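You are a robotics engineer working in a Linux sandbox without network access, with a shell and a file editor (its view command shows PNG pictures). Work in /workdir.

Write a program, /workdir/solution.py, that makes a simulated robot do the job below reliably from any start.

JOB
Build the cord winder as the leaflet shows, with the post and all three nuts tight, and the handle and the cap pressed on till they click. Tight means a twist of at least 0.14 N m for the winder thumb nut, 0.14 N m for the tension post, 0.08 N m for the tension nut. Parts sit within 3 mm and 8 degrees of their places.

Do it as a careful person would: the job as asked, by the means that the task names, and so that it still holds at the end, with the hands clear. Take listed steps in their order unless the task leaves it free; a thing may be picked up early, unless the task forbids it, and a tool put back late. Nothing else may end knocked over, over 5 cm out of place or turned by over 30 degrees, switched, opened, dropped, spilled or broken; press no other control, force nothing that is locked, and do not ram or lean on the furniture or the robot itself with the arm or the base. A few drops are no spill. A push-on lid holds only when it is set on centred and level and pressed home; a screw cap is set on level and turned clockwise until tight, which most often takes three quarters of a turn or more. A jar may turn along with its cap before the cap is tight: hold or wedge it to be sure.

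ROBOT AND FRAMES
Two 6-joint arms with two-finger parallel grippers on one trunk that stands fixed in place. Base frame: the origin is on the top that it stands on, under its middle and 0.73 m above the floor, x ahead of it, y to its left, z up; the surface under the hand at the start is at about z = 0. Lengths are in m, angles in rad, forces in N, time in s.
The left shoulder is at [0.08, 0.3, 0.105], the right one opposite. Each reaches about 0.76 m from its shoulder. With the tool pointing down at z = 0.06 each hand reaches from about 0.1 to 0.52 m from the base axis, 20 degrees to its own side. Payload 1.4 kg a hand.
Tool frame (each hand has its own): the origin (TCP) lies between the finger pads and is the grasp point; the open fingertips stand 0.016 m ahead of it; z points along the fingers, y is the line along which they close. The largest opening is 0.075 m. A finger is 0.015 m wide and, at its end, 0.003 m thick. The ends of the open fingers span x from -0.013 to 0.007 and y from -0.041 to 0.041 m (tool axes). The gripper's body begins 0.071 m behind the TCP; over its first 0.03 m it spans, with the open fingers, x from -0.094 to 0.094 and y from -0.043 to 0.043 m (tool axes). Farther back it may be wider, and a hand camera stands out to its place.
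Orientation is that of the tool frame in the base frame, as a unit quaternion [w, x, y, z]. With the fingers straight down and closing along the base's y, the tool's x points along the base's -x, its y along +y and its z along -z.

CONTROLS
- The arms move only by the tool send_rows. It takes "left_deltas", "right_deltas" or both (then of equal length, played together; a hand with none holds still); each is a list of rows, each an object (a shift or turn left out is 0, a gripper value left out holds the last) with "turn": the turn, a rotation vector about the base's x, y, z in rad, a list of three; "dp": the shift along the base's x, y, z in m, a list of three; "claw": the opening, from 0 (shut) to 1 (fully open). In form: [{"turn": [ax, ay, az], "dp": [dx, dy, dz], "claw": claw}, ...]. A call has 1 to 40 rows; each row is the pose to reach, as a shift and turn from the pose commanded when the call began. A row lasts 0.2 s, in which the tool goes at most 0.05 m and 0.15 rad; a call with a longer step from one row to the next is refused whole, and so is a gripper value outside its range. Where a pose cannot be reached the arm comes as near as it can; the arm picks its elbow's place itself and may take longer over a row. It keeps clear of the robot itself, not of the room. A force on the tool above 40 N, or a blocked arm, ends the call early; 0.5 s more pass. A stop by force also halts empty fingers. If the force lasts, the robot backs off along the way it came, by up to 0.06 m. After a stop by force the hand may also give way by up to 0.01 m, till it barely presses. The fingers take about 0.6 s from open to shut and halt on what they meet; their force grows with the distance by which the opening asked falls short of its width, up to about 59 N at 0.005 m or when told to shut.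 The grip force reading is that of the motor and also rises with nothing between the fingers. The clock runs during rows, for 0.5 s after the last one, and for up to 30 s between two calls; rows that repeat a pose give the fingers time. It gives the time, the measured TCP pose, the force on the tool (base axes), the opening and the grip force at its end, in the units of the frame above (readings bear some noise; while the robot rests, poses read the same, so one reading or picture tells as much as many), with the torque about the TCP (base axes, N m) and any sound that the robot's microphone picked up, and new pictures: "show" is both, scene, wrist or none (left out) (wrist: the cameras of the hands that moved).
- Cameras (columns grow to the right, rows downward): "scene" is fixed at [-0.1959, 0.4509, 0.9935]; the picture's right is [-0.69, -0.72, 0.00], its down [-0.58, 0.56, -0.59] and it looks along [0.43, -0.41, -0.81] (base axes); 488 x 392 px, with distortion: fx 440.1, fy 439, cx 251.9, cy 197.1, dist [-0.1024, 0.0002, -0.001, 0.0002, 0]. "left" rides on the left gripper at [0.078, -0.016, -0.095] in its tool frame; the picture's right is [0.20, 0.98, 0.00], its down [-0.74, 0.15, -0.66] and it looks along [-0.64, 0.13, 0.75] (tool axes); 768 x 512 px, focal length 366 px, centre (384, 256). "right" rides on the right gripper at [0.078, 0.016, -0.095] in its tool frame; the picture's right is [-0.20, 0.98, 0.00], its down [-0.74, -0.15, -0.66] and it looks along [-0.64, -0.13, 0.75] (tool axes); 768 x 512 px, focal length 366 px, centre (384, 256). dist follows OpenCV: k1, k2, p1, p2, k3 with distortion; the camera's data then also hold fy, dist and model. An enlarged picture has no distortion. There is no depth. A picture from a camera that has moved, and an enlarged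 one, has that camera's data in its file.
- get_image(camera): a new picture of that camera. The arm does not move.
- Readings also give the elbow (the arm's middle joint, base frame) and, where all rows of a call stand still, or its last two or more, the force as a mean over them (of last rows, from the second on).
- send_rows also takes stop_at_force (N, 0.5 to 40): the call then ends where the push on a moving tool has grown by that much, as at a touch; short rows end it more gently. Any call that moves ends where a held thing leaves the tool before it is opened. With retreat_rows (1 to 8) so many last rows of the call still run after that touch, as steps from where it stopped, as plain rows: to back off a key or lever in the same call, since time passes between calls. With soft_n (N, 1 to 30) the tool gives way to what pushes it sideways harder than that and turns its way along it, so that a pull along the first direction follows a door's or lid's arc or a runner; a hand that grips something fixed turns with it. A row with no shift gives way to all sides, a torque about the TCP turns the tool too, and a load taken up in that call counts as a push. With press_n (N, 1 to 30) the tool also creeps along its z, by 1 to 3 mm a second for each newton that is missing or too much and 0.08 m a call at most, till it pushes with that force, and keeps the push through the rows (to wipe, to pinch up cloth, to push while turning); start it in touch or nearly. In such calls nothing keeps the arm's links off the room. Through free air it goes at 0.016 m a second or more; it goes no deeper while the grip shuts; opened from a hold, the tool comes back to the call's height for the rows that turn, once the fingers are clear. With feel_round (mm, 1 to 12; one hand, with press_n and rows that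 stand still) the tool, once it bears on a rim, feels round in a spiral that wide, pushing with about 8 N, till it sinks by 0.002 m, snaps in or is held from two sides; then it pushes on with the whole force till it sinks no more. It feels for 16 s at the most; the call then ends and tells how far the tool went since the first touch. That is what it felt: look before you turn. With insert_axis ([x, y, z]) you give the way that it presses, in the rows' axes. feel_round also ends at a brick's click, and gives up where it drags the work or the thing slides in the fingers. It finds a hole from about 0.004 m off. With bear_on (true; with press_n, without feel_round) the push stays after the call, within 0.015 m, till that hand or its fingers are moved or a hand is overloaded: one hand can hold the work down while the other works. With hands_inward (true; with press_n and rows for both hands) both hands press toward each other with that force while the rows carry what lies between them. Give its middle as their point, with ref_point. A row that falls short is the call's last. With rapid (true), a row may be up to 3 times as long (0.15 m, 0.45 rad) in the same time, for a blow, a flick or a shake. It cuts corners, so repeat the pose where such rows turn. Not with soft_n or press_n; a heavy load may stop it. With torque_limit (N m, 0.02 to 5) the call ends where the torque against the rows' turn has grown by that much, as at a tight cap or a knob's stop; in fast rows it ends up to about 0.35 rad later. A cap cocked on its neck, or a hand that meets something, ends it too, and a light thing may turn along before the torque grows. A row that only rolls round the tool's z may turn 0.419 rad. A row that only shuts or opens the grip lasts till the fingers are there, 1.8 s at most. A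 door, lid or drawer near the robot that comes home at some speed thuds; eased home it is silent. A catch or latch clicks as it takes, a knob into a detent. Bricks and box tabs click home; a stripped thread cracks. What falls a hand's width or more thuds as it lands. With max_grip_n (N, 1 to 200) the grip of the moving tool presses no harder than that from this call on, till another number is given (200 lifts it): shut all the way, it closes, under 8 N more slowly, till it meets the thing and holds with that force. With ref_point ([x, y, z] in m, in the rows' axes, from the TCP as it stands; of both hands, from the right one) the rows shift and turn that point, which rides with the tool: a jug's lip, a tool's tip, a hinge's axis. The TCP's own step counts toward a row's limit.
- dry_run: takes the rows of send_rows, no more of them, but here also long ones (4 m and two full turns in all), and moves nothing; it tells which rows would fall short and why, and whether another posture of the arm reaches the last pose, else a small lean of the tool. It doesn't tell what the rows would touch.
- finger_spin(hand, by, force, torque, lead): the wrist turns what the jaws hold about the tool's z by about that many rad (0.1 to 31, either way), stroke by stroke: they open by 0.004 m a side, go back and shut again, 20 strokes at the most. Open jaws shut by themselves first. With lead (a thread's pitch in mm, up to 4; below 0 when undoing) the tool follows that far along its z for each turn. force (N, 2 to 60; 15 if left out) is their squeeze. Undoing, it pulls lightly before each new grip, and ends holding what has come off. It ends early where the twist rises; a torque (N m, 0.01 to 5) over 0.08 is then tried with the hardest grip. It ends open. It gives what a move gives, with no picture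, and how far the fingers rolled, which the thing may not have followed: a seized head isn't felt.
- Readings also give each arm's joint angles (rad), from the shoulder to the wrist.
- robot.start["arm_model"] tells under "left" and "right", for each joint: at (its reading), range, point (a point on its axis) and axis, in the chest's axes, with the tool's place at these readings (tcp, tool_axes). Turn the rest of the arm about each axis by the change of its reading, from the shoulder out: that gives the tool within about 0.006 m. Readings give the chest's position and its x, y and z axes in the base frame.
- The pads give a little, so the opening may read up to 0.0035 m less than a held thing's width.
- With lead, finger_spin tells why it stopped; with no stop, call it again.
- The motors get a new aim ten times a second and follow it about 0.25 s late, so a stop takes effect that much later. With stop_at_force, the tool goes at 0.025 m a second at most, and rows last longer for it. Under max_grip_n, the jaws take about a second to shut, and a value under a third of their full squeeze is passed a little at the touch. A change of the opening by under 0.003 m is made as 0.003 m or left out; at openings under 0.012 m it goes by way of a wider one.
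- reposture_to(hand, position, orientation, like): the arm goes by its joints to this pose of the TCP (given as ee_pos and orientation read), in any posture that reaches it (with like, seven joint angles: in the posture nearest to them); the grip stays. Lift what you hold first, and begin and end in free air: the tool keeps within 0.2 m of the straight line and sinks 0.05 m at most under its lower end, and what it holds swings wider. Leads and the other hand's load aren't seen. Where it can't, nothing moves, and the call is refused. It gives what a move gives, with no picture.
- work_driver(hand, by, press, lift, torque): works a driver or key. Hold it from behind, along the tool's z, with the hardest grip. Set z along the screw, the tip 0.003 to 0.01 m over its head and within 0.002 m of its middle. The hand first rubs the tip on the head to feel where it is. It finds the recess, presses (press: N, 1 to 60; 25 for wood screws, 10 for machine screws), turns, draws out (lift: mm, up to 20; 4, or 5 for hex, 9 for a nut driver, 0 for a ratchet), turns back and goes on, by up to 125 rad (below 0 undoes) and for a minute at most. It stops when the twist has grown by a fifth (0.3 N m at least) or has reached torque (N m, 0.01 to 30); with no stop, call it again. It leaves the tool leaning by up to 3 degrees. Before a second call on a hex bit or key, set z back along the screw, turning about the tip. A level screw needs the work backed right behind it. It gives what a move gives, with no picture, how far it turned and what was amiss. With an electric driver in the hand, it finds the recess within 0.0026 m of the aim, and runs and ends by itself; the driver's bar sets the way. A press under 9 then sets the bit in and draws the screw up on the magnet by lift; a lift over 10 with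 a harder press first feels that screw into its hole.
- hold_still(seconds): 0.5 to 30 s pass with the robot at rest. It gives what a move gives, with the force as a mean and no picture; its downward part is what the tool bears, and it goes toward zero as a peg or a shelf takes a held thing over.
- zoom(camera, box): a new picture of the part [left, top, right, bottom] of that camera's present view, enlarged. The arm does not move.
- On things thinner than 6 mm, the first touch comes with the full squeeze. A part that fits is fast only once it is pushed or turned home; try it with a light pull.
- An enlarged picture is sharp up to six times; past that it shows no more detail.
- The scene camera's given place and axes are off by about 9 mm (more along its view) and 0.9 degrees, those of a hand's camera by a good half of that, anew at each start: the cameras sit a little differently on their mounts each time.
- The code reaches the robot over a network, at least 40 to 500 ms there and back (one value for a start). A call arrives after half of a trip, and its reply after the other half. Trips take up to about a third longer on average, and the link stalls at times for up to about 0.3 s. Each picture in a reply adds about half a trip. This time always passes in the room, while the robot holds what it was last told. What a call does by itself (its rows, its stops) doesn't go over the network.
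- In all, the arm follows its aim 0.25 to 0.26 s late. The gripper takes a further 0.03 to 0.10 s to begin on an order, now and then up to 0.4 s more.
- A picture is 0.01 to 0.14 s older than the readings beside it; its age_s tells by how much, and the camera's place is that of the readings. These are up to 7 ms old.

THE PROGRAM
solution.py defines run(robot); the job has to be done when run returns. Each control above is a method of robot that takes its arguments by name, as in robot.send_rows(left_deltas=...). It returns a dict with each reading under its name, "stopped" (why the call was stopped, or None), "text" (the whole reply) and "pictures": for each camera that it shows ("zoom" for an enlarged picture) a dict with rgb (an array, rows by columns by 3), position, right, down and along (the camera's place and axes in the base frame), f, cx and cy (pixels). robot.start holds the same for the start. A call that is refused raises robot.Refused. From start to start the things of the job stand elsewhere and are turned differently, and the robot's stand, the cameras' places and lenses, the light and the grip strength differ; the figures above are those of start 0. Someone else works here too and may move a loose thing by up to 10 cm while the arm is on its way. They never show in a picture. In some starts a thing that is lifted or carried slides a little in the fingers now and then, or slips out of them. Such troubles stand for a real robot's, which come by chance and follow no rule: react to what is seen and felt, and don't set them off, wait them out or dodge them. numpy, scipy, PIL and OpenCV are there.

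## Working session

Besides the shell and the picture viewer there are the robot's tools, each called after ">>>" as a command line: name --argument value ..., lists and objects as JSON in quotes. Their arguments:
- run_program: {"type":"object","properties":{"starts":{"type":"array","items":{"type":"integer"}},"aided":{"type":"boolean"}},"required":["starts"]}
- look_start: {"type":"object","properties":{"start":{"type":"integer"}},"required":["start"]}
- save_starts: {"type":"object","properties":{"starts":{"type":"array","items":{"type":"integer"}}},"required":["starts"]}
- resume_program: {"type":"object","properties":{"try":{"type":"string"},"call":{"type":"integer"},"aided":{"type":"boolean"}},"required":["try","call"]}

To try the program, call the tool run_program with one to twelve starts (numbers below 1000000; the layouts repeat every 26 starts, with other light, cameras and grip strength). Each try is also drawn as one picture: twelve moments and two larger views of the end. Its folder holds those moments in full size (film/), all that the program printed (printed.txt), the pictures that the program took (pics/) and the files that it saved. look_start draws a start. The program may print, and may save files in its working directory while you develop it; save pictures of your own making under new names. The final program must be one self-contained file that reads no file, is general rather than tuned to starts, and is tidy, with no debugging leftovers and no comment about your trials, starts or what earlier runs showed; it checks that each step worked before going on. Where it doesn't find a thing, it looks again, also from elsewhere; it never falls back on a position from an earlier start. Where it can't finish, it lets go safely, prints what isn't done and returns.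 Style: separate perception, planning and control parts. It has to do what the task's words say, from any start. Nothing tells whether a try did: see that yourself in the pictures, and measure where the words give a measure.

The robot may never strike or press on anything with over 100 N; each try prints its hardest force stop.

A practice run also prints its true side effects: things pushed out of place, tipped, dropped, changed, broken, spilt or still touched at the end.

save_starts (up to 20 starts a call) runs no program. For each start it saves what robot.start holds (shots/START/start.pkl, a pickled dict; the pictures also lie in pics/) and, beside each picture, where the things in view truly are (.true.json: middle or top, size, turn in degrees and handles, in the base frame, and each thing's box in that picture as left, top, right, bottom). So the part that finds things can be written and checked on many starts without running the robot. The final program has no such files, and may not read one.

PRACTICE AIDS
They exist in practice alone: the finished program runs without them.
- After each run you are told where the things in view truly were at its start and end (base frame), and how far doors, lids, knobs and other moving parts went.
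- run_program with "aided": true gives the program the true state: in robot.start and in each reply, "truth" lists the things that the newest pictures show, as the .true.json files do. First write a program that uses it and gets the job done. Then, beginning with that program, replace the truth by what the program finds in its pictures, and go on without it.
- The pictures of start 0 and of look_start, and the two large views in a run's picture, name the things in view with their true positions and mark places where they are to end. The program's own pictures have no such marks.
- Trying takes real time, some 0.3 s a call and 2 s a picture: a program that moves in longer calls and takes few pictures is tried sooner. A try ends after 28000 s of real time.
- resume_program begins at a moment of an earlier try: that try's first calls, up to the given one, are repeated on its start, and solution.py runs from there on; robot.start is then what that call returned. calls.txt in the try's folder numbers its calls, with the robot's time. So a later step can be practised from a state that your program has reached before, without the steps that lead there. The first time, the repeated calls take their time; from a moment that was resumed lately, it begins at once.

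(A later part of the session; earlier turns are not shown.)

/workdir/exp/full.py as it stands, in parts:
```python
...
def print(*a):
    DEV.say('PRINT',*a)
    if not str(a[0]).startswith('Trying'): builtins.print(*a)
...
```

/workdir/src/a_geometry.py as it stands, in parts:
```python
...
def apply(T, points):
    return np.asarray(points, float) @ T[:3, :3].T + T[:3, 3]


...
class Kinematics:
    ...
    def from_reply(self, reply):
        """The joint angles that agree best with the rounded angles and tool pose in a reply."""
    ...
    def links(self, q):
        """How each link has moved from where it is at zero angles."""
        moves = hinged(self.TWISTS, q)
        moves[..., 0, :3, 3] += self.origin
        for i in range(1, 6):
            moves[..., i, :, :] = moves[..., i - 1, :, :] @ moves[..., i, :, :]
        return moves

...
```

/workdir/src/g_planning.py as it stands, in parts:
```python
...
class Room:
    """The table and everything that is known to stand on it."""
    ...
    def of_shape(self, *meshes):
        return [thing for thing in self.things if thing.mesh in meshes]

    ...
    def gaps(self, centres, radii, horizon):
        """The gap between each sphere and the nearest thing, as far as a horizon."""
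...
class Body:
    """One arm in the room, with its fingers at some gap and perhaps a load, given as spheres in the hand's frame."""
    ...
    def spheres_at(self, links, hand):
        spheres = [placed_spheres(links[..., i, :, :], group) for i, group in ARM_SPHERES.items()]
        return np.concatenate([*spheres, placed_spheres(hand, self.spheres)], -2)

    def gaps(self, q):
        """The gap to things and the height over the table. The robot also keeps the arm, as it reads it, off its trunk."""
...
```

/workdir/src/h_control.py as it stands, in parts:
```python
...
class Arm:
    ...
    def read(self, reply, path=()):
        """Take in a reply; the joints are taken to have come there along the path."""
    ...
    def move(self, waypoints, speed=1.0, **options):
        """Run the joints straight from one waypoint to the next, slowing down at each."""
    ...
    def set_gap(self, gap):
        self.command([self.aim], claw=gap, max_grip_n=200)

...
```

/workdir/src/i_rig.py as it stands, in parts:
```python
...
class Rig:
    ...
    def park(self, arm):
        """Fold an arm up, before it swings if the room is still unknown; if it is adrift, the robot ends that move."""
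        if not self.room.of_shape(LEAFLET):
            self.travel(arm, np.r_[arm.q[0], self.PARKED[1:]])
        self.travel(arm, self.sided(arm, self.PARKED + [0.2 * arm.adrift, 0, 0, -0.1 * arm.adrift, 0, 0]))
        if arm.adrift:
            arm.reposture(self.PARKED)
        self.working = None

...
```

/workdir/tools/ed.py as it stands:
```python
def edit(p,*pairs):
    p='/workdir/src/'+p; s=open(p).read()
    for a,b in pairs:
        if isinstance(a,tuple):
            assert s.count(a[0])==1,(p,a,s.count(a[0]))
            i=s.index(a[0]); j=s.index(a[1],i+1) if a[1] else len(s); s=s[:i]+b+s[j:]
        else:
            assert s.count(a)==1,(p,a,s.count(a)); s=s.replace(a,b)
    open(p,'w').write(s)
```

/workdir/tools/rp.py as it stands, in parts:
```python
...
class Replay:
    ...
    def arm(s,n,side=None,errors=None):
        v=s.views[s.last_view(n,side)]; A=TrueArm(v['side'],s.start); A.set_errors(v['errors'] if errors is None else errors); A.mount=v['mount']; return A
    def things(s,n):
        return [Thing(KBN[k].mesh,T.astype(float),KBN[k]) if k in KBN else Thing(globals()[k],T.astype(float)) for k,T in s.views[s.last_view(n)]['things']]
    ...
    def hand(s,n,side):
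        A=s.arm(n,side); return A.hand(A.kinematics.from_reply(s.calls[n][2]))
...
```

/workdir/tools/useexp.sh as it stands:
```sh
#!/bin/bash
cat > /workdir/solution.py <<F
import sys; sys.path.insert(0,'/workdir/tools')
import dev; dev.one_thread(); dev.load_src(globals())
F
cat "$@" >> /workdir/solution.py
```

```bash
cd /workdir && (nohup python tools/bench.py 0 700 > /tmp/bench0.txt 2>&1 &) ; head -9 runs/024_start65/calls.txt | cut -c1-200; cat > /tmp/d5.py <<'E'
exec(open('/workdir/tools/rp.py').read())
for run in ('024_start65','024_start76'):
  R=Replay(run); th=R.things(90); room=Room([t for t in th if t.mesh in(LEAFLET,BEHIND_LEAFLET)])
  for side in('left','right'):
    A=R.arm(90,side); K=A.kinematics; B=Body(A,room,0.075); q=K.from_reply(R.start); print(side,np.round(q,2).tolist(),np.round(B.gaps(q)[0]*1e3))
    for n in range(0,7):
        if n not in R.calls or side+'_deltas' not in R.calls[n][1] and R.calls[n][1].get('hand')!=side: continue
        q2=K.from_reply(R.calls[n][2]); print(' ',n,R.calls[n][0],np.round(q2,2).tolist(),np.round(B.gaps(np.linspace(q,q2,12))[0]*1e3)); q=q2
  for n in range(0,8): print(n,[ (t['centre'],t['yaw']) for t in R.calls[n][2].get('truth',[]) if 'leaf' in t['name']],end=' ')
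  print()
E
python /tmp/d5.py
```

```text
1 2.9 s send_rows
2 4.2 s send_rows
3 5.2 s reposture_to
4 6.9 s send_rows
5 8.7 s send_rows
6 9.6 s reposture_to
7 13.4 s send_rows
8 13.5 s get_image
9 18.3 s send_rows
left [0.27, 0.06, 0.2, -0.25, 0.01, -0.26] -12.0
  4 send_rows [0.26, -0.45, 0.4, -0.1, 0.0, -0.0] [-12. -13.  -3.   3.  12.  21.  30.  30.  30.  30.  30.  30.]
  5 send_rows [-0.2, -0.45, 0.41, -0.2, -0.01, 0.01] [30. 30. 30. 30. 30. 30. 30. 30. 30. 30. 30. 30.]
  6 reposture_to [-0.01, -0.45, 0.41, -0.11, -0.0, 0.0] [30. 30. 30. 30. 30. 30. 30. 30. 30. 30. 30. 30.]
right [0.01, 0.46, -0.28, -0.14, 0.01, -0.01] 30.0
  1 send_rows [0.01, -0.44, 0.4, -0.1, -0.0, 0.0] [30. 30. 30. 30. 30. 30. 30. 30. 30. 30. 30. 30.]
  2 send_rows [0.2, -0.45, 0.4, -0.2, 0.0, 0.0] [30. 30. 30. 30. 30. 30. 30. 30. 30. 30. 30. 30.]
  3 reposture_to [0.0, -0.45, 0.4, -0.11, -0.0, 0.0] [30. 30. 30. 30. 30. 30. 30. 30. 30. 30. 30. 30.]
0 [([0.507, 0.15, 0.133], -45.0)] 1 [([0.507, 0.15, 0.133], -45.0)] 2 [([0.507, 0.15, 0.133], -45.0)] 3 [([0.507, 0.15, 0.133], -45.0)] 4 [([0.505, 0.148, 0.133], -44.0)] 5 [([0.505, 0.148, 0.133], -44.0)] 6 [([0.505, 0.148, 0.133], -44.0)] 7 [([0.505, 0.148, 0.133], -44.0)] 
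left [0.27, 0.06, 0.23, -0.29, 0.01, -0.26] -14.0
  4 send_rows [0.27, -0.45, 0.4, -0.1, -0.0, -0.01] [-14.  -4.   2.  10.  21.  30.  30.  30.  30.  30.  30.  30.]
  5 send_rows [-0.2, -0.45, 0.4, -0.2, -0.0, 0.0] [30. 30. 30. 30. 30. 30. 30. 30. 30. 30. 30. 30.]
  6 reposture_to [-0.0, -0.45, 0.4, -0.11, 0.0, 0.0] [30. 30. 30. 30. 30. 30. 30. 30. 30. 30. 30. 30.]
right [0.01, 0.46, -0.28, -0.15, 0.01, -0.01] 30.0
  1 send_rows [0.01, -0.44, 0.4, -0.1, -0.0, 0.0] [30. 30. 30. 30. 30. 30. 30. 30. 30. 30. 30. 30.]
  2 send_rows [0.2, -0.45, 0.4, -0.19, 0.01, 0.0] [30. 30. 30. 30. 30. 30. 30. 30. 30. 30. 30. 30.]
  3 reposture_to [0.0, -0.45, 0.4, -0.11, 0.0, 0.0] [30. 30. 30. 30. 30. 30. 30. 30. 30. 30. 30. 30.]
0 [([0.499, 0.143, 0.133], -49.0)] 1 [([0.499, 0.143, 0.133], -49.0)] 2 [([0.499, 0.143, 0.133], -49.0)] 3 [([0.499, 0.143, 0.133], -49.0)] 4 [([0.499, 0.143, 0.133], -49.0)] 5 [([0.499, 0.143, 0.133], -49.0)] 6 [([0.499, 0.143, 0.133], -49.0)] 7 [([0.499, 0.143, 0.133], -49.0)] 
```

View /workdir/runs/024_start65/pics/000_scene.png

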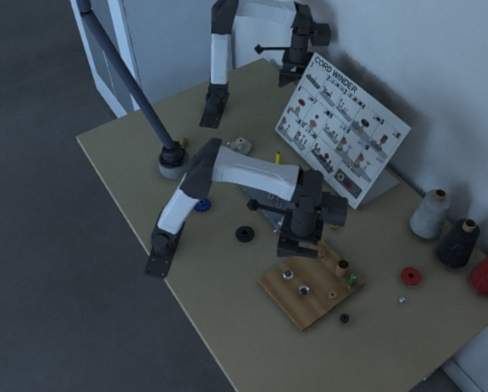

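```bash
cd /workdir && cat > /tmp/d5.py <<'E'
exec(open('/workdir/tools/rp.py').read())
for run in sorted(glob.glob('runs/024*'))+sorted(glob.glob('runs/022*'))+sorted(glob.glob('runs/020*')):
  if run[-6:] in('tart39','tart50'): continue
  R=Replay(run[5:]); th=R.things(90); room=Room([t for t in th if t.mesh in(LEAFLET,)]); wall=Room([t for t in th if t.mesh in(BEHIND_LEAFLET,)])
  for side in('left','right'):
    A=R.arm(90,side); K=A.kinematics; B=Body(A,room,0.075); W=Body(A,wall,0.075); q=K.from_reply(R.start)
    if abs(q[0])<0.05 and abs(q[1]-0.45)<0.1 and B.gaps(q)[0]>0.029: continue
    out=[]
    for k,keep in ((1,0),(1,1),(1.5,0),(1.5,1),(2,0),(2,1)):
        q2=np.r_[q[0]*k,Rig.PARKED[1:5],q[5]*keep]; L=np.vstack([np.linspace(q,q2,20),np.linspace(q2,Rig.PARKED+[-0.2,0,0,-0.1,0,0],10)]); out.append('%d/%d'%(B.gaps(L)[0].min()*1e3,W.gaps(L)[0].min()*1e3))
    print(run[5:],side,np.round(q,2).tolist(),'%d/%d'%(B.gaps(q)[0]*1e3,W.gaps(q)[0]*1e3),out)
E
python /tmp/d5.py
```

```text
024_start65 left [0.27, 0.06, 0.2, -0.25, 0.01, -0.26] -8/-12 ['-13/-12', '-14/-12', '-12/-12', '-13/-12', '-11/-12', '-11/-12']
024_start68 left [-0.19, 0.07, 0.17, -0.22, -0.0, 0.19] -3/7 ['-3/7', '-3/7', '-3/7', '-3/7', '-3/7', '-3/7']
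024_start75 left [-0.01, 0.08, 0.15, -0.21, -0.01, 0.01] 11/20 ['11/20', '11/20', '11/20', '11/20', '11/20', '11/20']
024_start76 left [0.27, 0.06, 0.23, -0.29, 0.01, -0.26] -14/-2 ['-14/-2', '-14/-2', '-14/-2', '-14/-2', '-14/-2', '-14/-2']
022_start40 right [-1.08, 0.38, -0.17, -0.22, -0.01, 1.08] 30/30 ['30/30', '30/30', '30/30', '30/30', '30/30', '30/30']
022_start41 right [-1.03, 0.03, 0.22, -0.27, -0.01, 1.02] 30/30 ['30/30', '30/30', '30/30', '30/30', '30/30', '30/30']
022_start42 left [-0.19, 0.07, 0.17, -0.22, -0.0, 0.19] -4/4 ['-4/4', '-4/4', '-4/4', '-4/4', '-4/4', '-4/4']
022_start43 left [-0.19, 0.07, 0.13, -0.19, -0.01, 0.19] 11/11 ['11/11', '11/11', '11/11', '11/11', '11/11', '11/11']
022_start45 left [0.27, 0.06, 0.23, -0.28, -0.01, -0.26] 30/0 ['30/0', '30/0', '30/0', '30/0', '30/0', '30/0']
022_start47 left [-0.19, 0.08, 0.1, -0.14, -0.01, 0.19] 10/15 ['10/15', '10/15', '10/15', '10/15', '10/15', '10/15']
022_start48 left [-0.01, 0.08, 0.15, -0.21, -0.01, 0.01] 30/-8 ['30/-8', '30/-8', '30/-8', '30/-8', '30/-8', '30/-8']
022_start49 left [-0.01, 0.08, 0.15, -0.21, -0.01, 0.01] 12/22 ['12/22', '12/22', '12/22', '12/22', '12/22', '12/22']
020_start79 left [0.27, 0.07, 0.23, -0.27, -0.01, -0.26] 25/17 ['25/17', '25/17', '25/17', '25/17', '25/17', '25/17']
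020_start80 left [-0.01, 0.08, 0.14, -0.19, -0.01, 0.01] 30/30 ['30/30', '30/30', '30/30', '30/30', '30/30', '30/30']
020_start81 left [-0.19, 0.07, 0.18, -0.23, -0.01, 0.19] 30/3 ['30/3', '30/3', '30/3', '30/3', '30/3', '30/3']
020_start81 right [-1.08, 0.38, -0.16, -0.23, -0.01, 1.08] 30/30 ['30/30', '30/30', '30/30', '30/30', '30/30', '30/30']
020_start83 right [-1.08, 0.38, -0.18, -0.2, -0.01, 1.08] 30/30 ['30/30', '30/30', '30/30', '30/30', '30/30', '30/30']
020_start84 left [0.27, 0.06, 0.23, -0.28, -0.01, -0.26] 30/-28 ['30/-28', '30/-28', '30/-28', '30/-28', '30/-28', '30/-28']
020_start85 left [-0.19, 0.07, 0.18, -0.23, -0.01, 0.19] 5/7 ['5/7', '5/7', '5/7', '5/7', '5/7', '5/7']
020_start88 left [-0.01, 0.08, 0.21, -0.28, -0.01, 0.01] 1/18 ['1/18', '1/18', '1/18', '1/18', '1/18', '1/18']
020_start90 right [-1.08, 0.37, -0.17, -0.22, -0.01, 1.08] 30/30 ['30/30', '30/30', '30/30', '30/30', '30/30', '30/30']
```

```bash
cd /workdir && cat > /tmp/d5.py <<'E'
exec(open('/workdir/tools/rp.py').read())
C=[]
for run in ['024_start65','024_start68','024_start76','022_start45','020_start84','020_start88','020_start85','022_start48']:
  R=Replay(run); th=R.things(90); room=Room([t for t in th if t.mesh in(LEAFLET,)]); wall=Room([t for t in th if t.mesh in(BEHIND_LEAFLET,)])
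  A=R.arm(90,'left'); K=A.kinematics; B=Body(A,room,0.075); W=Body(A,wall,0.075); q=K.from_reply(R.start); C.append((B,W,q))
  if run=='024_start65':
    L=np.linspace(q,np.r_[q[0],Rig.PARKED[1:]],12)
    for x in L[:5]:
        S=B.spheres_at(A.links(x),A.hand(x)); g=room.gaps(S[:,:3],S[:,3],0.03); i=g.argmin(); print(round(g[i]*1e3),apply(inv(A.hand(x)),S[i,:3])*1e3,S[i,3],apply(inv(room.things[0].pose),S[i,:3])*1e3)
res=[]
for k in (1,1.3,1.6,2,2.5):
  for e in (0.1,0.25,0.4,0.6,0.75):
    for p in (-0.1,-0.3):
      for r in (0,1,2,-1):
        d=[]
        for B,W,q in C:
            q2=np.r_[q[0]*k,-0.45,e,p,0,r*q[5]]; L=np.linspace(q,q2,20); g=B.gaps(L)[0]; w=W.gaps(L)[0]; d.append(round(min(g.min()-min(g[0],0.01),w.min()-min(w[0],0.01),0)*1e3,1))
        res.append((sum(d),k,e,p,r,d))
for r in sorted(res,key=lambda r:-r[0])[:12]: print(r[1:5],np.array(r[5]))
E
python /tmp/d5.py
```

```text
-8 [-80.  -64.5 -70. ] 0.014 [-205.6  225.5   -8.9]
-13 [-80.  -64.5 -70. ] 0.014 [-210.1  228.9    0.8]
-3 [-80.  -64.5 -70. ] 0.014 [-214.7  231.7   10.4]
3 [-88.  -55.5 -55.4] 0.007 [-220.8  227.5    2.2]
12 [-88.  -55.5 -55.4] 0.007 [-225.8  229.5   11.5]
(2.5, 0.6, -0.3, -1) [0. 0. 0. 0. 0. 0. 0. 0.]
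(2.5, 0.75, -0.3, 0) [-0.  0.  0.  0.  0.  0.  0.  0.]
(2.5, 0.75, -0.3, -1) [0. 0. 0. 0. 0. 0. 0. 0.]
(2.5, 0.75, -0.1, -1) [-0.1  0.   0.   0.   0.   0.   0.   0. ]
(2.5, 0.6, -0.3, 0) [-0.2  0.   0.   0.   0.   0.   0.   0. ]
(2.5, 0.6, -0.1, -1) [-0.4  0.   0.   0.   0.   0.   0.   0. ]
(2.5, 0.4, -0.1, -1) [-0.7  0.   0.   0.   0.   0.   0.   0. ]
(2.5, 0.75, -0.1, 0) [-0.7  0.   0.   0.   0.   0.   0.   0. ]
(2.5, 0.75, -0.3, 1) [-0.7  0.   0.   0.   0.   0.   0.   0. ]
(2, 0.75, -0.3, -1) [-0.8  0.   0.   0.   0.   0.   0.   0. ]
(2.5, 0.4, -0.3, 0) [-0.5  0.  -0.3  0.   0.   0.   0.   0. ]
(2.5, 0.4, -0.3, -1) [ 0.   0.  -0.8  0.   0.   0.   0.   0. ]
```

```bash
cd /workdir && python - <<'E'
exec(open('/workdir/tools/ed.py').read())
edit('i_rig.py',
('''        """Fold an arm up, before it swings if the room is still unknown; if it is adrift, the robot ends that move."""
        if not self.room.of_shape(LEAFLET):
''','''        """Fold an arm up, in an unknown room with its hand narrow and before it swings. If it is adrift, the robot ends that."""
        if not self.room.of_shape(LEAFLET):
            arm.set_gap(self.NARROW)
'''))
E
tools/useexp.sh exp/full.py && python -c "exec(open('/workdir/solution.py').read())"; grep -c . runs/021_*/printed.txt; cat runs/021_*/printed.txt | grep -v "as it lies" | sort | uniq -c | sort -rn | cut -c1-150; df -h /workdir | tail -1; grep -n "refit" runs/024_start76/log.txt | head -5
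```

```text
runs/021_start13/printed.txt:19
runs/021_start14/printed.txt:4
runs/021_start15/printed.txt:2
runs/021_start16/printed.txt:19
runs/021_start17/printed.txt:3
runs/021_start18/printed.txt:7
runs/021_start19/printed.txt:2
runs/021_start20/printed.txt:3
runs/021_start21/printed.txt:1
runs/021_start22/printed.txt:19
runs/021_start23/printed.txt:21
runs/021_start24/printed.txt:21
      7 The cord winder is built.
      4 Trying again, as the reel core is not where it was
      3 Trying again, as the idler gear does not go down
      2 Trying again, as the tension post is not where it was
      1 Trying again, as there is no room to turn the tension nut
      1 Trying again, as there is no free way for the left arm
      1 Trying again, as the tension nut is not where it was
      1 Trying again, as the right arm was stopped: stopped in row 6 (right hand): the held thing left the tool; the commanded pose is now the measure
      1 Trying again, as the right arm was stopped: out of reach
      1 Trying again, as the fingers met something over the thumb nut
      1 Trying again, as the fingers did not close on the tension spring
      1 Trying again, as the crank wheel is not where it was
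      1 Not done: top flange, thumb nut on the reel, tension post, lower tension disc, upper tension disc, tension spring, cord guide, tension nut
      1 Not done: tension spring, cord guide, tension nut
      1 Not done: idler cap, thumb nut on the crank wheel, drive flange, reel core, top flange, thumb nut on the reel, tension post, lower tension dis
      1 Not done: crank handle, idler cap, thumb nut on the crank wheel, drive flange, reel core, top flange, thumb nut on the reel, tension post, low
      1 Not done: cord guide, tension nut
/dev/vda        252G  4.0G   78G   5% /
78: 104   refit sup 0.50 [ 0.3 -1.9 -3.6] doubt 1.4
88: 125   refit sup 0.96 [ 0.56 -0.21  0.55] doubt 2.3
102: 155   refit sup 0.58 [-0.28  0.42 -0.7 ] doubt 1.8
114: 178   refit sup 0.73 [-0.1  -0.36 -0.18] doubt 1.7
126: 202   refit sup 0.08 [ 12.7 -13.1   7.3] doubt 1.6
```

>>> run_program --starts '[91,92,93,94,95,96,97,98,99,100,101,102]' --aided true

```text
start 91: the program ran to its end; ended at 2091 s after 1083 calls; force stops 0; side effects: none; picture: runs/025_start91/film.png
truly, at the start (base frame, m): crank wheel middle [0.188, 0.115, 0.031], turned 51.0 degrees; idler gear middle [0.128, -0.136, 0.01], turned -137.0 degrees; reel pinion middle [0.33, 0.062, 0.035], turned 156.0 degrees; drive flange middle [0.278, -0.216, 0.006], turned -156.0 degrees; reel core middle [0.565, -0.296, 0.034], turned 131.0 degrees; top flange middle [0.756, -0.272, 0.006], turned 130.0 degrees; tension disc middle [0.422, -0.334, 0.02], turned -41.0 degrees; tension disc middle [0.471, -0.377, 0.023], turned -41.0 degrees; tension spring middle [0.733, -0.349, 0.007], turned 148.0 degrees; cord guide middle [0.594, -0.331, 0.041], turned -41.0 degrees; idler cap middle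 [0.455, -0.034, 0.006], turned 119.0 degrees; crank handle middle [-0.001, 0.107, 0.009], turned -99.0 degrees; tension post middle [0.375, -0.176, 0.023], turned -112.0 degrees; tension nut middle [0.531, -0.143, 0.007], turned -9.0 degrees; winder parts board middle [0.489, -0.338, 0.013], turned -41.0 degrees; cord winder leaflet middle [0.508, 0.149, 0.133], turned -45.0 degrees
truly, at the end (base frame, m): crank wheel middle [0.279, -0.025, 0.047], turned -42.0 degrees; idler gear middle [0.329, -0.074, 0.026], turned -129.0 degrees; reel pinion middle [0.358, -0.103, 0.051], turned 138.0 degrees; drive flange middle [0.358, -0.103, 0.036], turned 136.0 degrees; reel core middle [0.358, -0.103, 0.058], turned 161.0 degrees; top flange middle [0.357, -0.103, 0.08], turned 166.0 degrees; tension disc middle [0.402, -0.147, 0.049], turned -14.0 degrees; tension disc middle [0.401, -0.147, 0.054], turned 146.0 degrees; tension spring middle [0.402, -0.148, 0.059], turned 171.0 degrees; cord guide middle [0.433, -0.178, 0.031], turned 135.0 degrees; winder thumb nut middle [0.358, -0.103, 0.094], turned 13.0 degrees; idler cap middle [0.329, -0.075, 0.042], turned -26.0 degrees; crank handle middle [0.249, 0.001, 0.072], turned 49.0 degrees; winder thumb nut middle [0.286, -0.032, 0.062], turned 1.0 degrees; tension post middle [0.402, -0.147, 0.041], turned -82.0 degrees; tension nut middle [0.402, -0.147, 0.073], turned 132.0 degrees
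The cord winder is built.
cpu 109 mem 230

start 92: the program ran to its end; ended at 2168 s after 1104 calls; force stops 0; side effects: none; picture: runs/025_start92/film.png
truly, at the start (base frame, m): crank wheel middle [0.1, -0.159, 0.031], turned -160.0 degrees; idler gear middle [0.485, 0.021, 0.01], turned 10.0 degrees; reel pinion middle [0.434, -0.236, 0.035], turned 50.0 degrees; drive flange middle [0.433, -0.396, 0.006], turned -14.0 degrees; reel core middle [0.202, -0.264, 0.022], turned 11.0 degrees; top flange middle [0.325, -0.42, 0.009], turned -12.0 degrees; tension disc middle [0.304, -0.495, 0.02], turned -90.0 degrees; tension disc middle [0.304, -0.56, 0.023], turned -90.0 degrees; tension spring middle [0.211, -0.478, 0.007], turned -146.0 degrees; cord guide middle [0.42, -0.622, 0.041], turned -90.0 degrees; winder thumb nut middle [0.291, -0.229, 0.021], turned 102.0 degrees; idler cap middle [0.322, -0.057, 0.006], turned 29.0 degrees; crank handle middle [0.385, -0.019, 0.009], turned 3.0 degrees; winder thumb nut middle [0.258, -0.399, 0.007], turned -91.0 degrees; tension post middle [0.256, -0.533, 0.021], turned 40.0 degrees; tension nut middle [0.488, -0.607, 0.007], turned 127.0 degrees
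truly, at the end (base frame, m): crank wheel middle [0.329, -0.165, 0.047], turned -87.0 degrees; idler gear middle [0.33, -0.236, 0.026], turned -101.0 degrees; drive flange middle [0.33, -0.276, 0.036], turned 121.0 degrees; reel core middle [0.33, -0.275, 0.058], turned -171.0 degrees; top flange middle [0.329, -0.276, 0.08], turned -131.0 degrees; tension disc middle [0.33, -0.338, 0.049], turned 88.0 degrees; tension disc middle [0.33, -0.338, 0.054], turned 106.0 degrees; tension spring middle [0.331, -0.338, 0.059], turned 172.0 degrees; cord guide middle [0.33, -0.382, 0.031], turned -90.0 degrees; winder thumb nut middle [0.33, -0.175, 0.062], turned -101.0 degrees; idler cap middle [0.33, -0.235, 0.042], turned 5.0 degrees; crank handle middle [0.327, -0.125, 0.072], turned 147.0 degrees; winder thumb nut middle [0.33, -0.276, 0.094], turned -120.0 degrees; tension post middle [0.33, -0.338, 0.041], turned -132.0 degrees; tension nut middle [0.33, -0.338, 0.073], turned -157.0 degrees; winder parts board middle [0.344, -0.547, 0.013], turned -90.0 degrees
The cord winder is built.
cpu 97 mem 242

start 93: the program ran to its end; ended at 2051 s after 1058 calls; force stops 0; side effects: none; picture: runs/025_start93/film.png
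truly, at the start (base frame, m): crank wheel middle [0.269, 0.212, 0.031], turned -144.0 degrees; idler gear middle [0.208, -0.206, 0.01], turned -88.0 degrees; reel pinion middle [0.22, -0.04, 0.035], turned 135.0 degrees; drive flange middle [0.158, -0.629, 0.006], turned -129.0 degrees; reel core middle [0.306, -0.249, 0.036], turned -38.0 degrees; top flange middle [0.518, -0.702, 0.006], turned 112.0 degrees; tension disc middle [0.327, -0.473, 0.02], turned -96.0 degrees; tension disc middle [0.32, -0.537, 0.023], turned -96.0 degrees; tension spring middle [0.184, -0.465, 0.007], turned 127.0 degrees; cord guide middle [0.43, -0.61, 0.041], turned -96.0 degrees; winder thumb nut middle [0.279, -0.68, 0.007], turned -4.0 degrees; idler cap middle [0.042, -0.097, 0.006], turned -50.0 degrees; crank handle middle [0.313, -0.029, 0.009], turned 107.0 degrees; winder thumb nut middle [0.443, -0.393, 0.007], turned -131.0 degrees; tension post middle [0.329, -0.626, 0.017], turned -62.0 degrees; tension nut middle [0.335, -0.339, 0.021], turned -127.0 degrees
truly, at the end (base frame, m): crank wheel middle [0.335, -0.166, 0.047], turned -118.0 degrees; idler gear middle [0.33, -0.236, 0.026], turned 66.0 degrees; reel pinion middle [0.33, -0.276, 0.051], turned 116.0 degrees; drive flange middle [0.33, -0.276, 0.036], turned -125.0 degrees; reel core middle [0.33, -0.276, 0.058], turned 160.0 degrees; top flange middle [0.33, -0.276, 0.08], turned 87.0 degrees; tension disc middle [0.33, -0.338, 0.049], turned -89.0 degrees; tension disc middle [0.33, -0.338, 0.054], turned -52.0 degrees; tension spring middle [0.33, -0.338, 0.059], turned -112.0 degrees; cord guide middle [0.33, -0.382, 0.031], turned -90.0 degrees; winder thumb nut middle [0.33, -0.276, 0.094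], turned -13.0 degrees; idler cap middle [0.33, -0.235, 0.042], turned 30.0 degrees; crank handle middle [0.353, -0.131, 0.072], turned 139.0 degrees; winder thumb nut middle [0.33, -0.175, 0.062], turned -88.0 degrees; tension post middle [0.33, -0.338, 0.041], turned -39.0 degrees; tension nut middle [0.33, -0.338, 0.073], turned -79.0 degrees
The cord winder is built.
cpu 107 mem 222

start 94: the program ran to its end; ended at 1915 s after 1154 calls; force stops 0; side effects: none; picture: runs/025_start94/film.png
truly, at the start (base frame, m): crank wheel middle [0.434, -0.03, 0.031], turned 138.0 degrees; idler gear middle [0.085, -0.103, 0.01], turned -55.0 degrees; reel pinion middle [0.263, 0.106, 0.035], turned 72.0 degrees; drive flange middle [0.656, -0.144, 0.006], turned -122.0 degrees; reel core middle [0.4, -0.246, 0.022], turned -88.0 degrees; top flange middle [0.778, -0.294, 0.006], turned 124.0 degrees; tension disc middle [0.479, -0.325, 0.02], turned -55.0 degrees; tension disc middle [0.517, -0.378, 0.023], turned -55.0 degrees; cord guide middle [0.647, -0.361, 0.041], turned -55.0 degrees; winder thumb nut middle [0.571, -0.364, 0.019], turned 64.0 degrees; crank handle middle [0.252, -0.235, 0.009], turned 50.0 degrees; winder thumb nut middle [0.499, -0.171, 0.007], turned -37.0 degrees; tension post middle [0.52, -0.1, 0.009], turned -89.0 degrees; tension nut middle [0.48, -0.408, 0.019], turned -179.0 degrees; winder parts board middle [0.543, -0.344, 0.013], turned -55.0 degrees; cord winder leaflet middle [0.525, 0.114, 0.133], turned -47.0 degrees
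truly, at the end (base frame, m): crank wheel middle [0.279, -0.025, 0.047], turned -42.0 degrees; idler gear middle [0.329, -0.074, 0.026], turned -74.0 degrees; reel pinion middle [0.358, -0.103, 0.051], turned 45.0 degrees; drive flange middle [0.358, -0.103, 0.036], turned -78.0 degrees; reel core middle [0.358, -0.103, 0.058], turned -85.0 degrees; top flange middle [0.358, -0.103, 0.08], turned 151.0 degrees; tension disc middle [0.401, -0.147, 0.049], turned 120.0 degrees; tension disc middle [0.402, -0.147, 0.054], turned 120.0 degrees; tension spring middle [0.401, -0.147, 0.059], turned -106.0 degrees; cord guide middle [0.432, -0.178, 0.031], turned -45.0 degrees; winder thumb nut middle [0.358, -0.103, 0.094], turned 110.0 degrees; idler cap middle [0.329, -0.075, 0.042], turned 169.0 degrees; crank handle middle [0.249, 0.001, 0.072], turned 165.0 degrees; winder thumb nut middle [0.286, -0.032, 0.062], turned 16.0 degrees; tension post middle [0.402, -0.147, 0.041], turned -127.0 degrees; tension nut middle [0.402, -0.147, 0.073], turned 76.0 degrees
The cord winder is built.
cpu 106 mem 225

start 95: the program ran to its end; ended at 2483 s after 1170 calls; force stops 0; side effects: none; picture: runs/025_start95/film.png
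truly, at the start (base frame, m): crank wheel middle [0.186, -0.134, 0.031], turned -96.0 degrees; idler gear middle [0.033, 0.126, 0.01], turned -82.0 degrees; reel pinion middle [0.106, -0.067, 0.035], turned 51.0 degrees; drive flange middle [0.697, -0.336, 0.006], turned -117.0 degrees; reel core middle [0.409, -0.175, 0.036], turned 157.0 degrees; top flange middle [0.693, -0.162, 0.006], turned -119.0 degrees; tension disc middle [0.494, -0.276, 0.02], turned -45.0 degrees; tension disc middle [0.54, -0.322, 0.023], turned -45.0 degrees; cord guide middle [0.666, -0.284, 0.041], turned -45.0 degrees; winder thumb nut middle [0.375, -0.262, 0.007], turned -14.0 degrees; crank handle middle [0.152, 0.158, 0.009], turned 48.0 degrees; winder thumb nut middle [0.524, -0.076, 0.007], turned -39.0 degrees; tension post middle [0.569, -0.426, 0.012], turned -68.0 degrees; tension nut middle [0.356, -0.315, 0.007], turned 22.0 degrees; winder parts board middle [0.56, -0.285, 0.013], turned -45.0 degrees; cord winder leaflet middle [0.534, 0.098, 0.133], turned -45.0 degrees
truly, at the end (base frame, m): crank wheel middle [0.278, -0.025, 0.047], turned -40.0 degrees; idler gear middle [0.329, -0.074, 0.026], turned -131.0 degrees; reel pinion middle [0.358, -0.103, 0.051], turned -41.0 degrees; drive flange middle [0.358, -0.103, 0.036], turned 16.0 degrees; reel core middle [0.357, -0.103, 0.058], turned -76.0 degrees; top flange middle [0.358, -0.103, 0.08], turned -92.0 degrees; tension disc middle [0.402, -0.147, 0.049], turned 132.0 degrees; tension disc middle [0.402, -0.147, 0.054], turned 132.0 degrees; tension spring middle [0.402, -0.147, 0.059], turned -14.0 degrees; cord guide middle [0.433, -0.178, 0.031], turned -45.0 degrees; winder thumb nut middle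 [0.358, -0.103, 0.094], turned 27.0 degrees; idler cap middle [0.329, -0.075, 0.042], turned 2.0 degrees; crank handle middle [0.248, 0.0, 0.072], turned 178.0 degrees; winder thumb nut middle [0.286, -0.032, 0.062], turned -3.0 degrees; tension post middle [0.402, -0.147, 0.041], turned -123.0 degrees; tension nut middle [0.402, -0.147, 0.073], turned 56.0 degrees
The cord winder is built.
cpu 109 mem 219

start 96: the program ran to its end; ended at 2375 s after 1288 calls; force stops 0; side effects: none; picture: runs/025_start96/film.png
truly, at the start (base frame, m): crank wheel middle [0.353, 0.522, 0.031], turned 169.0 degrees; idler gear middle [0.167, 0.072, 0.01], turned -21.0 degrees; reel pinion middle [0.251, 0.303, 0.035], turned 67.0 degrees; drive flange middle [0.446, 0.003, 0.006], turned -141.0 degrees; reel core middle [0.43, -0.163, 0.034], turned -173.0 degrees; top flange middle [0.3, -0.344, 0.006], turned 42.0 degrees; tension disc middle [0.276, -0.094, 0.02], turned -90.0 degrees; tension disc middle [0.277, -0.159, 0.023], turned -90.0 degrees; tension spring middle [0.174, -0.1, 0.007], turned -109.0 degrees; cord guide middle [0.393, -0.22, 0.041], turned -90.0 degrees; winder thumb nut middle [0.467, 0.166, 0.007], turned -123.0 degrees; idler cap middle [0.099, 0.463, 0.006], turned 105.0 degrees; crank handle middle [0.432, 0.277, 0.009], turned -42.0 degrees; winder thumb nut middle [0.163, 0.155, 0.007], turned 175.0 degrees; tension post middle [0.175, -0.191, 0.009], turned -167.0 degrees; tension nut middle [0.453, -0.296, 0.007], turned -53.0 degrees
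truly, at the end (base frame, m): crank wheel middle [0.329, 0.235, 0.047], turned -86.0 degrees; idler gear middle [0.33, 0.165, 0.026], turned -138.0 degrees; drive flange middle [0.33, 0.124, 0.036], turned -145.0 degrees; reel core middle [0.33, 0.124, 0.058], turned -154.0 degrees; top flange middle [0.33, 0.125, 0.08], turned 88.0 degrees; tension disc middle [0.33, 0.062, 0.049], turned 90.0 degrees; tension disc middle [0.33, 0.062, 0.054], turned 74.0 degrees; tension spring middle [0.33, 0.062, 0.059], turned -81.0 degrees; cord guide middle [0.33, 0.018, 0.031], turned -90.0 degrees; winder thumb nut middle [0.33, 0.225, 0.062], turned 37.0 degrees; idler cap middle [0.33, 0.165, 0.042], turned 161.0 degrees; crank handle middle [0.326, 0.275, 0.072], turned 113.0 degrees; winder thumb nut middle [0.33, 0.124, 0.094], turned -74.0 degrees; tension post middle [0.33, 0.062, 0.041], turned 158.0 degrees; tension nut middle [0.33, 0.062, 0.073], turned 8.0 degrees; winder parts board middle [0.318, -0.146, 0.013], turned -90.0 degrees
The cord winder is built.
cpu 102 mem 233

start 97: the program ran to its end; ended at 2179 s after 1250 calls; force stops 0; side effects: none; picture: runs/025_start97/film.png
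truly, at the start (base frame, m): crank wheel middle [0.07, -0.097, 0.031], turned 62.0 degrees; idler gear middle [0.248, 0.084, 0.01], turned -150.0 degrees; reel pinion middle [0.189, -0.138, 0.035], turned -93.0 degrees; drive flange middle [0.417, -0.035, 0.006], turned 7.0 degrees; reel core middle [0.469, -0.196, 0.022], turned 135.0 degrees; top flange middle [0.268, -0.163, 0.006], turned -29.0 degrees; tension disc middle [0.515, -0.282, 0.02], turned -47.0 degrees; tension disc middle [0.559, -0.33, 0.023], turned -47.0 degrees; cord guide middle [0.686, -0.296, 0.041], turned -47.0 degrees; winder thumb nut middle [0.452, -0.101, 0.007], turned 2.0 degrees; idler cap middle [0.132, 0.178, 0.006], turned -85.0 degrees; crank handle middle [0.173, 0.019, 0.009], turned 89.0 degrees; winder thumb nut middle [0.475, -0.361, 0.009], turned -122.0 degrees; tension post middle [0.481, -0.091, 0.009], turned -11.0 degrees; tension nut middle [0.296, -0.236, 0.007], turned -174.0 degrees; winder parts board middle [0.581, -0.293, 0.013], turned -47.0 degrees
truly, at the end (base frame, m): crank wheel middle [0.279, -0.025, 0.047], turned -44.0 degrees; idler gear middle [0.329, -0.074, 0.026], turned 1.0 degrees; reel pinion middle [0.357, -0.103, 0.051], turned -170.0 degrees; drive flange middle [0.358, -0.103, 0.036], turned -48.0 degrees; reel core middle [0.358, -0.103, 0.058], turned 165.0 degrees; top flange middle [0.357, -0.103, 0.08], turned 0.0 degrees; tension disc middle [0.402, -0.147, 0.049], turned 134.0 degrees; tension disc middle [0.402, -0.147, 0.054], turned -4.0 degrees; tension spring middle [0.402, -0.147, 0.059], turned -25.0 degrees; cord guide middle [0.433, -0.178, 0.031], turned -45.0 degrees; winder thumb nut middle [0.358, -0.103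, 0.094], turned -17.0 degrees; idler cap middle [0.329, -0.075, 0.042], turned 101.0 degrees; tension post middle [0.402, -0.147, 0.041], turned -73.0 degrees; tension nut middle [0.402, -0.147, 0.073], turned -149.0 degrees; cord winder leaflet middle [0.521, 0.099, 0.133], turned -46.0 degrees; winder parts board middle [0.581, -0.292, 0.013], turned -47.0 degrees
The cord winder is built.
cpu 120 mem 230

start 98: the program ran to its end; ended at 2042 s after 1084 calls; force stops 0; side effects: none; picture: runs/025_start98/film.png
truly, at the start (base frame, m): crank wheel middle [0.372, 0.167, 0.031], turned -137.0 degrees; idler gear middle [0.185, -0.26, 0.01], turned 12.0 degrees; reel pinion middle [0.158, 0.192, 0.035], turned 54.0 degrees; drive flange middle [0.25, -0.103, 0.006], turned 143.0 degrees; reel core middle [0.179, -0.104, 0.022], turned -54.0 degrees; top flange middle [0.422, -0.312, 0.006], turned -82.0 degrees; tension disc middle [0.176, -0.53, 0.023], turned -66.0 degrees; idler cap middle [0.218, 0.119, 0.006], turned 172.0 degrees; crank handle middle [0.424, -0.101, 0.009], turned -175.0 degrees; winder thumb nut middle [0.456, -0.239, 0.007], turned 4.0 degrees; tension post middle [0.361, -0.539, 0.013], turned 28.0 degrees; tension nut middle [0.402, -0.57, 0.007], turned -138.0 degrees; cord winder leaflet middle [0.61, -0.099, 0.133], turned -90.0 degrees; winder parts board middle [0.208, -0.502, 0.013], turned -66.0 degrees; cord cone middle [0.65, -0.48, 0.083], turned -90.0 degrees; cord cone middle [0.64, -0.595, 0.083], turned -90.0 degrees
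truly, at the end (base frame, m): crank wheel middle [0.331, -0.065, 0.047], turned -92.0 degrees; idler gear middle [0.33, -0.135, 0.026], turned 49.0 degrees; reel pinion middle [0.33, -0.176, 0.051], turned -39.0 degrees; drive flange middle [0.33, -0.176, 0.036], turned -157.0 degrees; reel core middle [0.329, -0.176, 0.058], turned -161.0 degrees; top flange middle [0.33, -0.176, 0.08], turned -52.0 degrees; tension disc middle [0.33, -0.238, 0.049], turned -8.0 degrees; tension disc middle [0.33, -0.238, 0.054], turned -32.0 degrees; tension spring middle [0.331, -0.238, 0.059], turned 23.0 degrees; cord guide middle [0.33, -0.282, 0.031], turned -90.0 degrees; winder thumb nut middle [0.33, -0.075, 0.062], turned -95.0 degrees; idler cap middle [0.33, -0.135, 0.042], turned -10.0 degrees; crank handle middle [0.332, -0.025, 0.072], turned 60.0 degrees; winder thumb nut middle [0.33, -0.176, 0.094], turned 8.0 degrees; tension post middle [0.33, -0.238, 0.041], turned -81.0 degrees; tension nut middle [0.33, -0.238, 0.073], turned -96.0 degrees
The cord winder is built.
cpu 96 mem 223

start 99: the program ran to its end; ended at 2131 s after 1248 calls; force stops 0; side effects: none; picture: runs/025_start99/film.png
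truly, at the start (base frame, m): crank wheel middle [0.238, 0.137, 0.031], turned 149.0 degrees; idler gear middle [0.403, 0.042, 0.01], turned 44.0 degrees; drive flange middle [0.658, -0.414, 0.006], turned -18.0 degrees; reel core middle [0.33, -0.121, 0.036], turned -148.0 degrees; top flange middle [0.275, -0.188, 0.006], turned -42.0 degrees; tension disc middle [0.494, -0.276, 0.02], turned -45.0 degrees; tension disc middle [0.54, -0.322, 0.023], turned -45.0 degrees; tension spring middle [0.397, -0.323, 0.007], turned 111.0 degrees; cord guide middle [0.666, -0.284, 0.041], turned -45.0 degrees; winder thumb nut middle [0.454, -0.221, 0.007], turned -74.0 degrees; idler cap middle [0.069, 0.128, 0.006], turned -84.0 degrees; crank handle middle [0.231, -0.082, 0.009], turned -79.0 degrees; tension post middle [0.375, -0.155, 0.023], turned -125.0 degrees; tension nut middle [0.695, -0.134, 0.007], turned -62.0 degrees; winder parts board middle [0.56, -0.285, 0.013], turned -45.0 degrees; cord winder leaflet middle [0.536, 0.118, 0.133], turned -44.0 degrees
truly, at the end (base frame, m): crank wheel middle [0.278, -0.026, 0.047], turned -36.0 degrees; idler gear middle [0.329, -0.074, 0.026], turned -101.0 degrees; reel pinion middle [0.357, -0.103, 0.051], turned 122.0 degrees; drive flange middle [0.357, -0.104, 0.036], turned -178.0 degrees; reel core middle [0.357, -0.104, 0.058], turned 87.0 degrees; top flange middle [0.357, -0.104, 0.08], turned -120.0 degrees; tension disc middle [0.402, -0.147, 0.049], turned -32.0 degrees; tension disc middle [0.402, -0.147, 0.054], turned -5.0 degrees; tension spring middle [0.401, -0.147, 0.059], turned 136.0 degrees; cord guide middle [0.433, -0.178, 0.031], turned -45.0 degrees; winder thumb nut middle [0.286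, -0.032, 0.062], turned -53.0 degrees; idler cap middle [0.329, -0.075, 0.042], turned -148.0 degrees; crank handle middle [0.246, -0.003, 0.072], turned 55.0 degrees; winder thumb nut middle [0.358, -0.103, 0.094], turned -131.0 degrees; tension post middle [0.402, -0.147, 0.041], turned -99.0 degrees; tension nut middle [0.402, -0.147, 0.073], turned -93.0 degrees
The cord winder is built.
cpu 96 mem 221

start 100: the program ran to its end; ended at 1978 s after 1136 calls; force stops 0; side effects: none; picture: runs/025_start100/film.png
truly, at the start (base frame, m): crank wheel middle [0.093, 0.092, 0.031], turned -167.0 degrees; idler gear middle [0.242, 0.055, 0.01], turned -134.0 degrees; reel pinion middle [0.269, 0.17, 0.035], turned 38.0 degrees; drive flange middle [0.491, -0.197, 0.006], turned -41.0 degrees; reel core middle [0.243, -0.285, 0.022], turned -78.0 degrees; tension disc middle [0.497, -0.32, 0.02], turned -46.0 degrees; tension disc middle [0.542, -0.367, 0.023], turned -46.0 degrees; tension spring middle [0.453, -0.438, 0.007], turned -28.0 degrees; cord guide middle [0.668, -0.33, 0.041], turned -46.0 degrees; winder thumb nut middle [0.538, -0.534, 0.007], turned 7.0 degrees; idler cap middle [-0.067, -0.033, 0.006], turned 41.0 degrees; crank handle middle [0.323, -0.045, 0.009], turned -10.0 degrees; winder thumb nut middle [0.443, -0.287, 0.012], turned -136.0 degrees; tension post middle [0.288, -0.138, 0.023], turned 22.0 degrees; winder parts board middle [0.563, -0.329, 0.013], turned -46.0 degrees; cord winder leaflet middle [0.548, 0.022, 0.133], turned -42.0 degrees
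truly, at the end (base frame, m): crank wheel middle [0.278, -0.096, 0.047], turned -37.0 degrees; idler gear middle [0.33, -0.145, 0.026], turned 28.0 degrees; reel pinion middle [0.358, -0.174, 0.051], turned -5.0 degrees; drive flange middle [0.357, -0.174, 0.036], turned -5.0 degrees; reel core middle [0.357, -0.174, 0.058], turned -112.0 degrees; top flange middle [0.358, -0.174, 0.08], turned 162.0 degrees; tension disc middle [0.402, -0.218, 0.049], turned 118.0 degrees; tension disc middle [0.402, -0.218, 0.054], turned -11.0 degrees; tension spring middle [0.402, -0.218, 0.059], turned 5.0 degrees; cord guide middle [0.433, -0.249, 0.031], turned -45.0 degrees; winder thumb nut middle [0.286, -0.103, 0.062], turned 99.0 degrees; idler cap middle [0.329, -0.145, 0.042], turned 18.0 degrees; crank handle middle [0.247, -0.073, 0.072], turned -83.0 degrees; winder thumb nut middle [0.358, -0.174, 0.094], turned 130.0 degrees; tension post middle [0.402, -0.218, 0.041], turned -121.0 degrees; tension nut middle [0.402, -0.218, 0.073], turned 23.0 degrees
The cord winder is built.
cpu 103 mem 218

start 101: the program ran to its end; ended at 2129 s after 1063 calls; force stops 0; side effects: none; picture: runs/025_start101/film.png
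truly, at the start (base frame, m): crank wheel middle [0.233, 0.147, 0.031], turned -179.0 degrees; idler gear middle [-0.001, 0.193, 0.01], turned 62.0 degrees; reel pinion middle [0.087, -0.096, 0.035], turned -92.0 degrees; drive flange middle [0.456, -0.078, 0.006], turned 129.0 degrees; reel core middle [0.24, -0.199, 0.022], turned 90.0 degrees; top flange middle [0.655, -0.434, 0.006], turned 105.0 degrees; tension disc middle [0.51, -0.258, 0.02], turned -45.0 degrees; tension disc middle [0.556, -0.304, 0.023], turned -45.0 degrees; tension spring middle [0.588, -0.392, 0.007], turned -125.0 degrees; cord guide middle [0.682, -0.267, 0.041], turned -45.0 degrees; winder thumb nut middle [0.393, -0.145, 0.021], turned 59.0 degrees; crank handle middle [0.102, -0.012, 0.009], turned 81.0 degrees; winder thumb nut middle [0.483, -0.136, 0.007], turned -56.0 degrees; tension post middle [0.576, -0.244, 0.021], turned -25.0 degrees; tension nut middle [0.711, -0.16, 0.007], turned -1.0 degrees; winder parts board middle [0.576, -0.267, 0.013], turned -45.0 degrees
truly, at the end (base frame, m): crank wheel middle [0.276, -0.034, 0.047], turned 10.0 degrees; idler gear middle [0.329, -0.075, 0.026], turned 64.0 degrees; reel pinion middle [0.358, -0.103, 0.051], turned 151.0 degrees; drive flange middle [0.358, -0.102, 0.036], turned 151.0 degrees; reel core middle [0.358, -0.103, 0.058], turned 18.0 degrees; top flange middle [0.358, -0.103, 0.08], turned 151.0 degrees; tension disc middle [0.401, -0.147, 0.049], turned -15.0 degrees; tension disc middle [0.401, -0.147, 0.054], turned -14.0 degrees; tension spring middle [0.402, -0.146, 0.059], turned -67.0 degrees; cord guide middle [0.433, -0.178, 0.031], turned -45.0 degrees; winder thumb nut middle [0.358,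 -0.103, 0.094], turned 61.0 degrees; idler cap middle [0.329, -0.075, 0.042], turned 22.0 degrees; crank handle middle [0.238, -0.041, 0.072], turned -66.0 degrees; winder thumb nut middle [0.286, -0.032, 0.062], turned -147.0 degrees; tension post middle [0.402, -0.147, 0.041], turned -84.0 degrees; tension nut middle [0.402, -0.147, 0.073], turned -44.0 degrees
The cord winder is built.
cpu 85 mem 218

start 102: the program ran to its end; ended at 4584 s after 1900 calls; force stops 0; side effects: none; picture: runs/025_start102/film.png
truly, at the start (base frame, m): crank wheel middle [0.122, 0.119, 0.031], turned 163.0 degrees; idler gear middle [-0.032, 0.121, 0.01], turned -20.0 degrees; reel pinion middle [0.175, 0.002, 0.035], turned 66.0 degrees; drive flange middle [0.293, -0.146, 0.006], turned -31.0 degrees; reel core middle [0.371, -0.011, 0.022], turned 132.0 degrees; top flange middle [0.463, -0.064, 0.006], turned -166.0 degrees; tension disc middle [0.541, -0.302, 0.02], turned -37.0 degrees; tension disc middle [0.593, -0.341, 0.023], turned -37.0 degrees; tension spring middle [0.508, -0.183, 0.007], turned -178.0 degrees; cord guide middle [0.712, -0.286, 0.041], turned -37.0 degrees; idler cap middle [0.044, -0.142, 0.006], turned -113.0 degrees; crank handle middle [0.243, 0.085, 0.009], turned -95.0 degrees; winder thumb nut middle [0.477, -0.429, 0.007], turned 93.0 degrees; tension post middle [0.423, -0.177, 0.023], turned 51.0 degrees; tension nut middle [0.527, -0.122, 0.007], turned -57.0 degrees; winder parts board middle [0.608, -0.301, 0.013], turned -37.0 degrees
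truly, at the end (base frame, m): crank wheel middle [0.278, -0.026, 0.047], turned -37.0 degrees; idler gear middle [0.329, -0.074, 0.026], turned 9.0 degrees; drive flange middle [0.358, -0.103, 0.036], turned -93.0 degrees; reel core middle [0.357, -0.103, 0.058], turned 100.0 degrees; top flange middle [0.358, -0.103, 0.08], turned -168.0 degrees; tension disc middle [0.402, -0.147, 0.049], turned 137.0 degrees; tension disc middle [0.402, -0.147, 0.054], turned 9.0 degrees; tension spring middle [0.401, -0.146, 0.059], turned -37.0 degrees; cord guide middle [0.433, -0.179, 0.031], turned -45.0 degrees; winder thumb nut middle [0.286, -0.032, 0.062], turned 136.0 degrees; idler cap middle [0.329, -0.075, 0.042], turned -8.0 degrees; crank handle middle [0.247, -0.002, 0.072], turned 62.0 degrees; winder thumb nut middle [0.358, -0.103, 0.094], turned -76.0 degrees; tension post middle [0.402, -0.147, 0.041], turned -70.0 degrees; cord winder leaflet middle [0.51, 0.172, 0.133], turned -41.0 degrees
Traceback (most recent call last):
  File "/workdir/src/h_control.py", line 213, in view
    reply = self.robot.get_image(camera=self.side)
  File "/workdir/tools/dev.py", line 20, in call
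    if s._n>1900 or time.time()-s._t>8000: raise RuntimeError("dev cap")
                                           ^^^^^^^^^^^^^^^^^^^^^^^^^^^^^
RuntimeError: dev cap
cpu 251 mem 251
```

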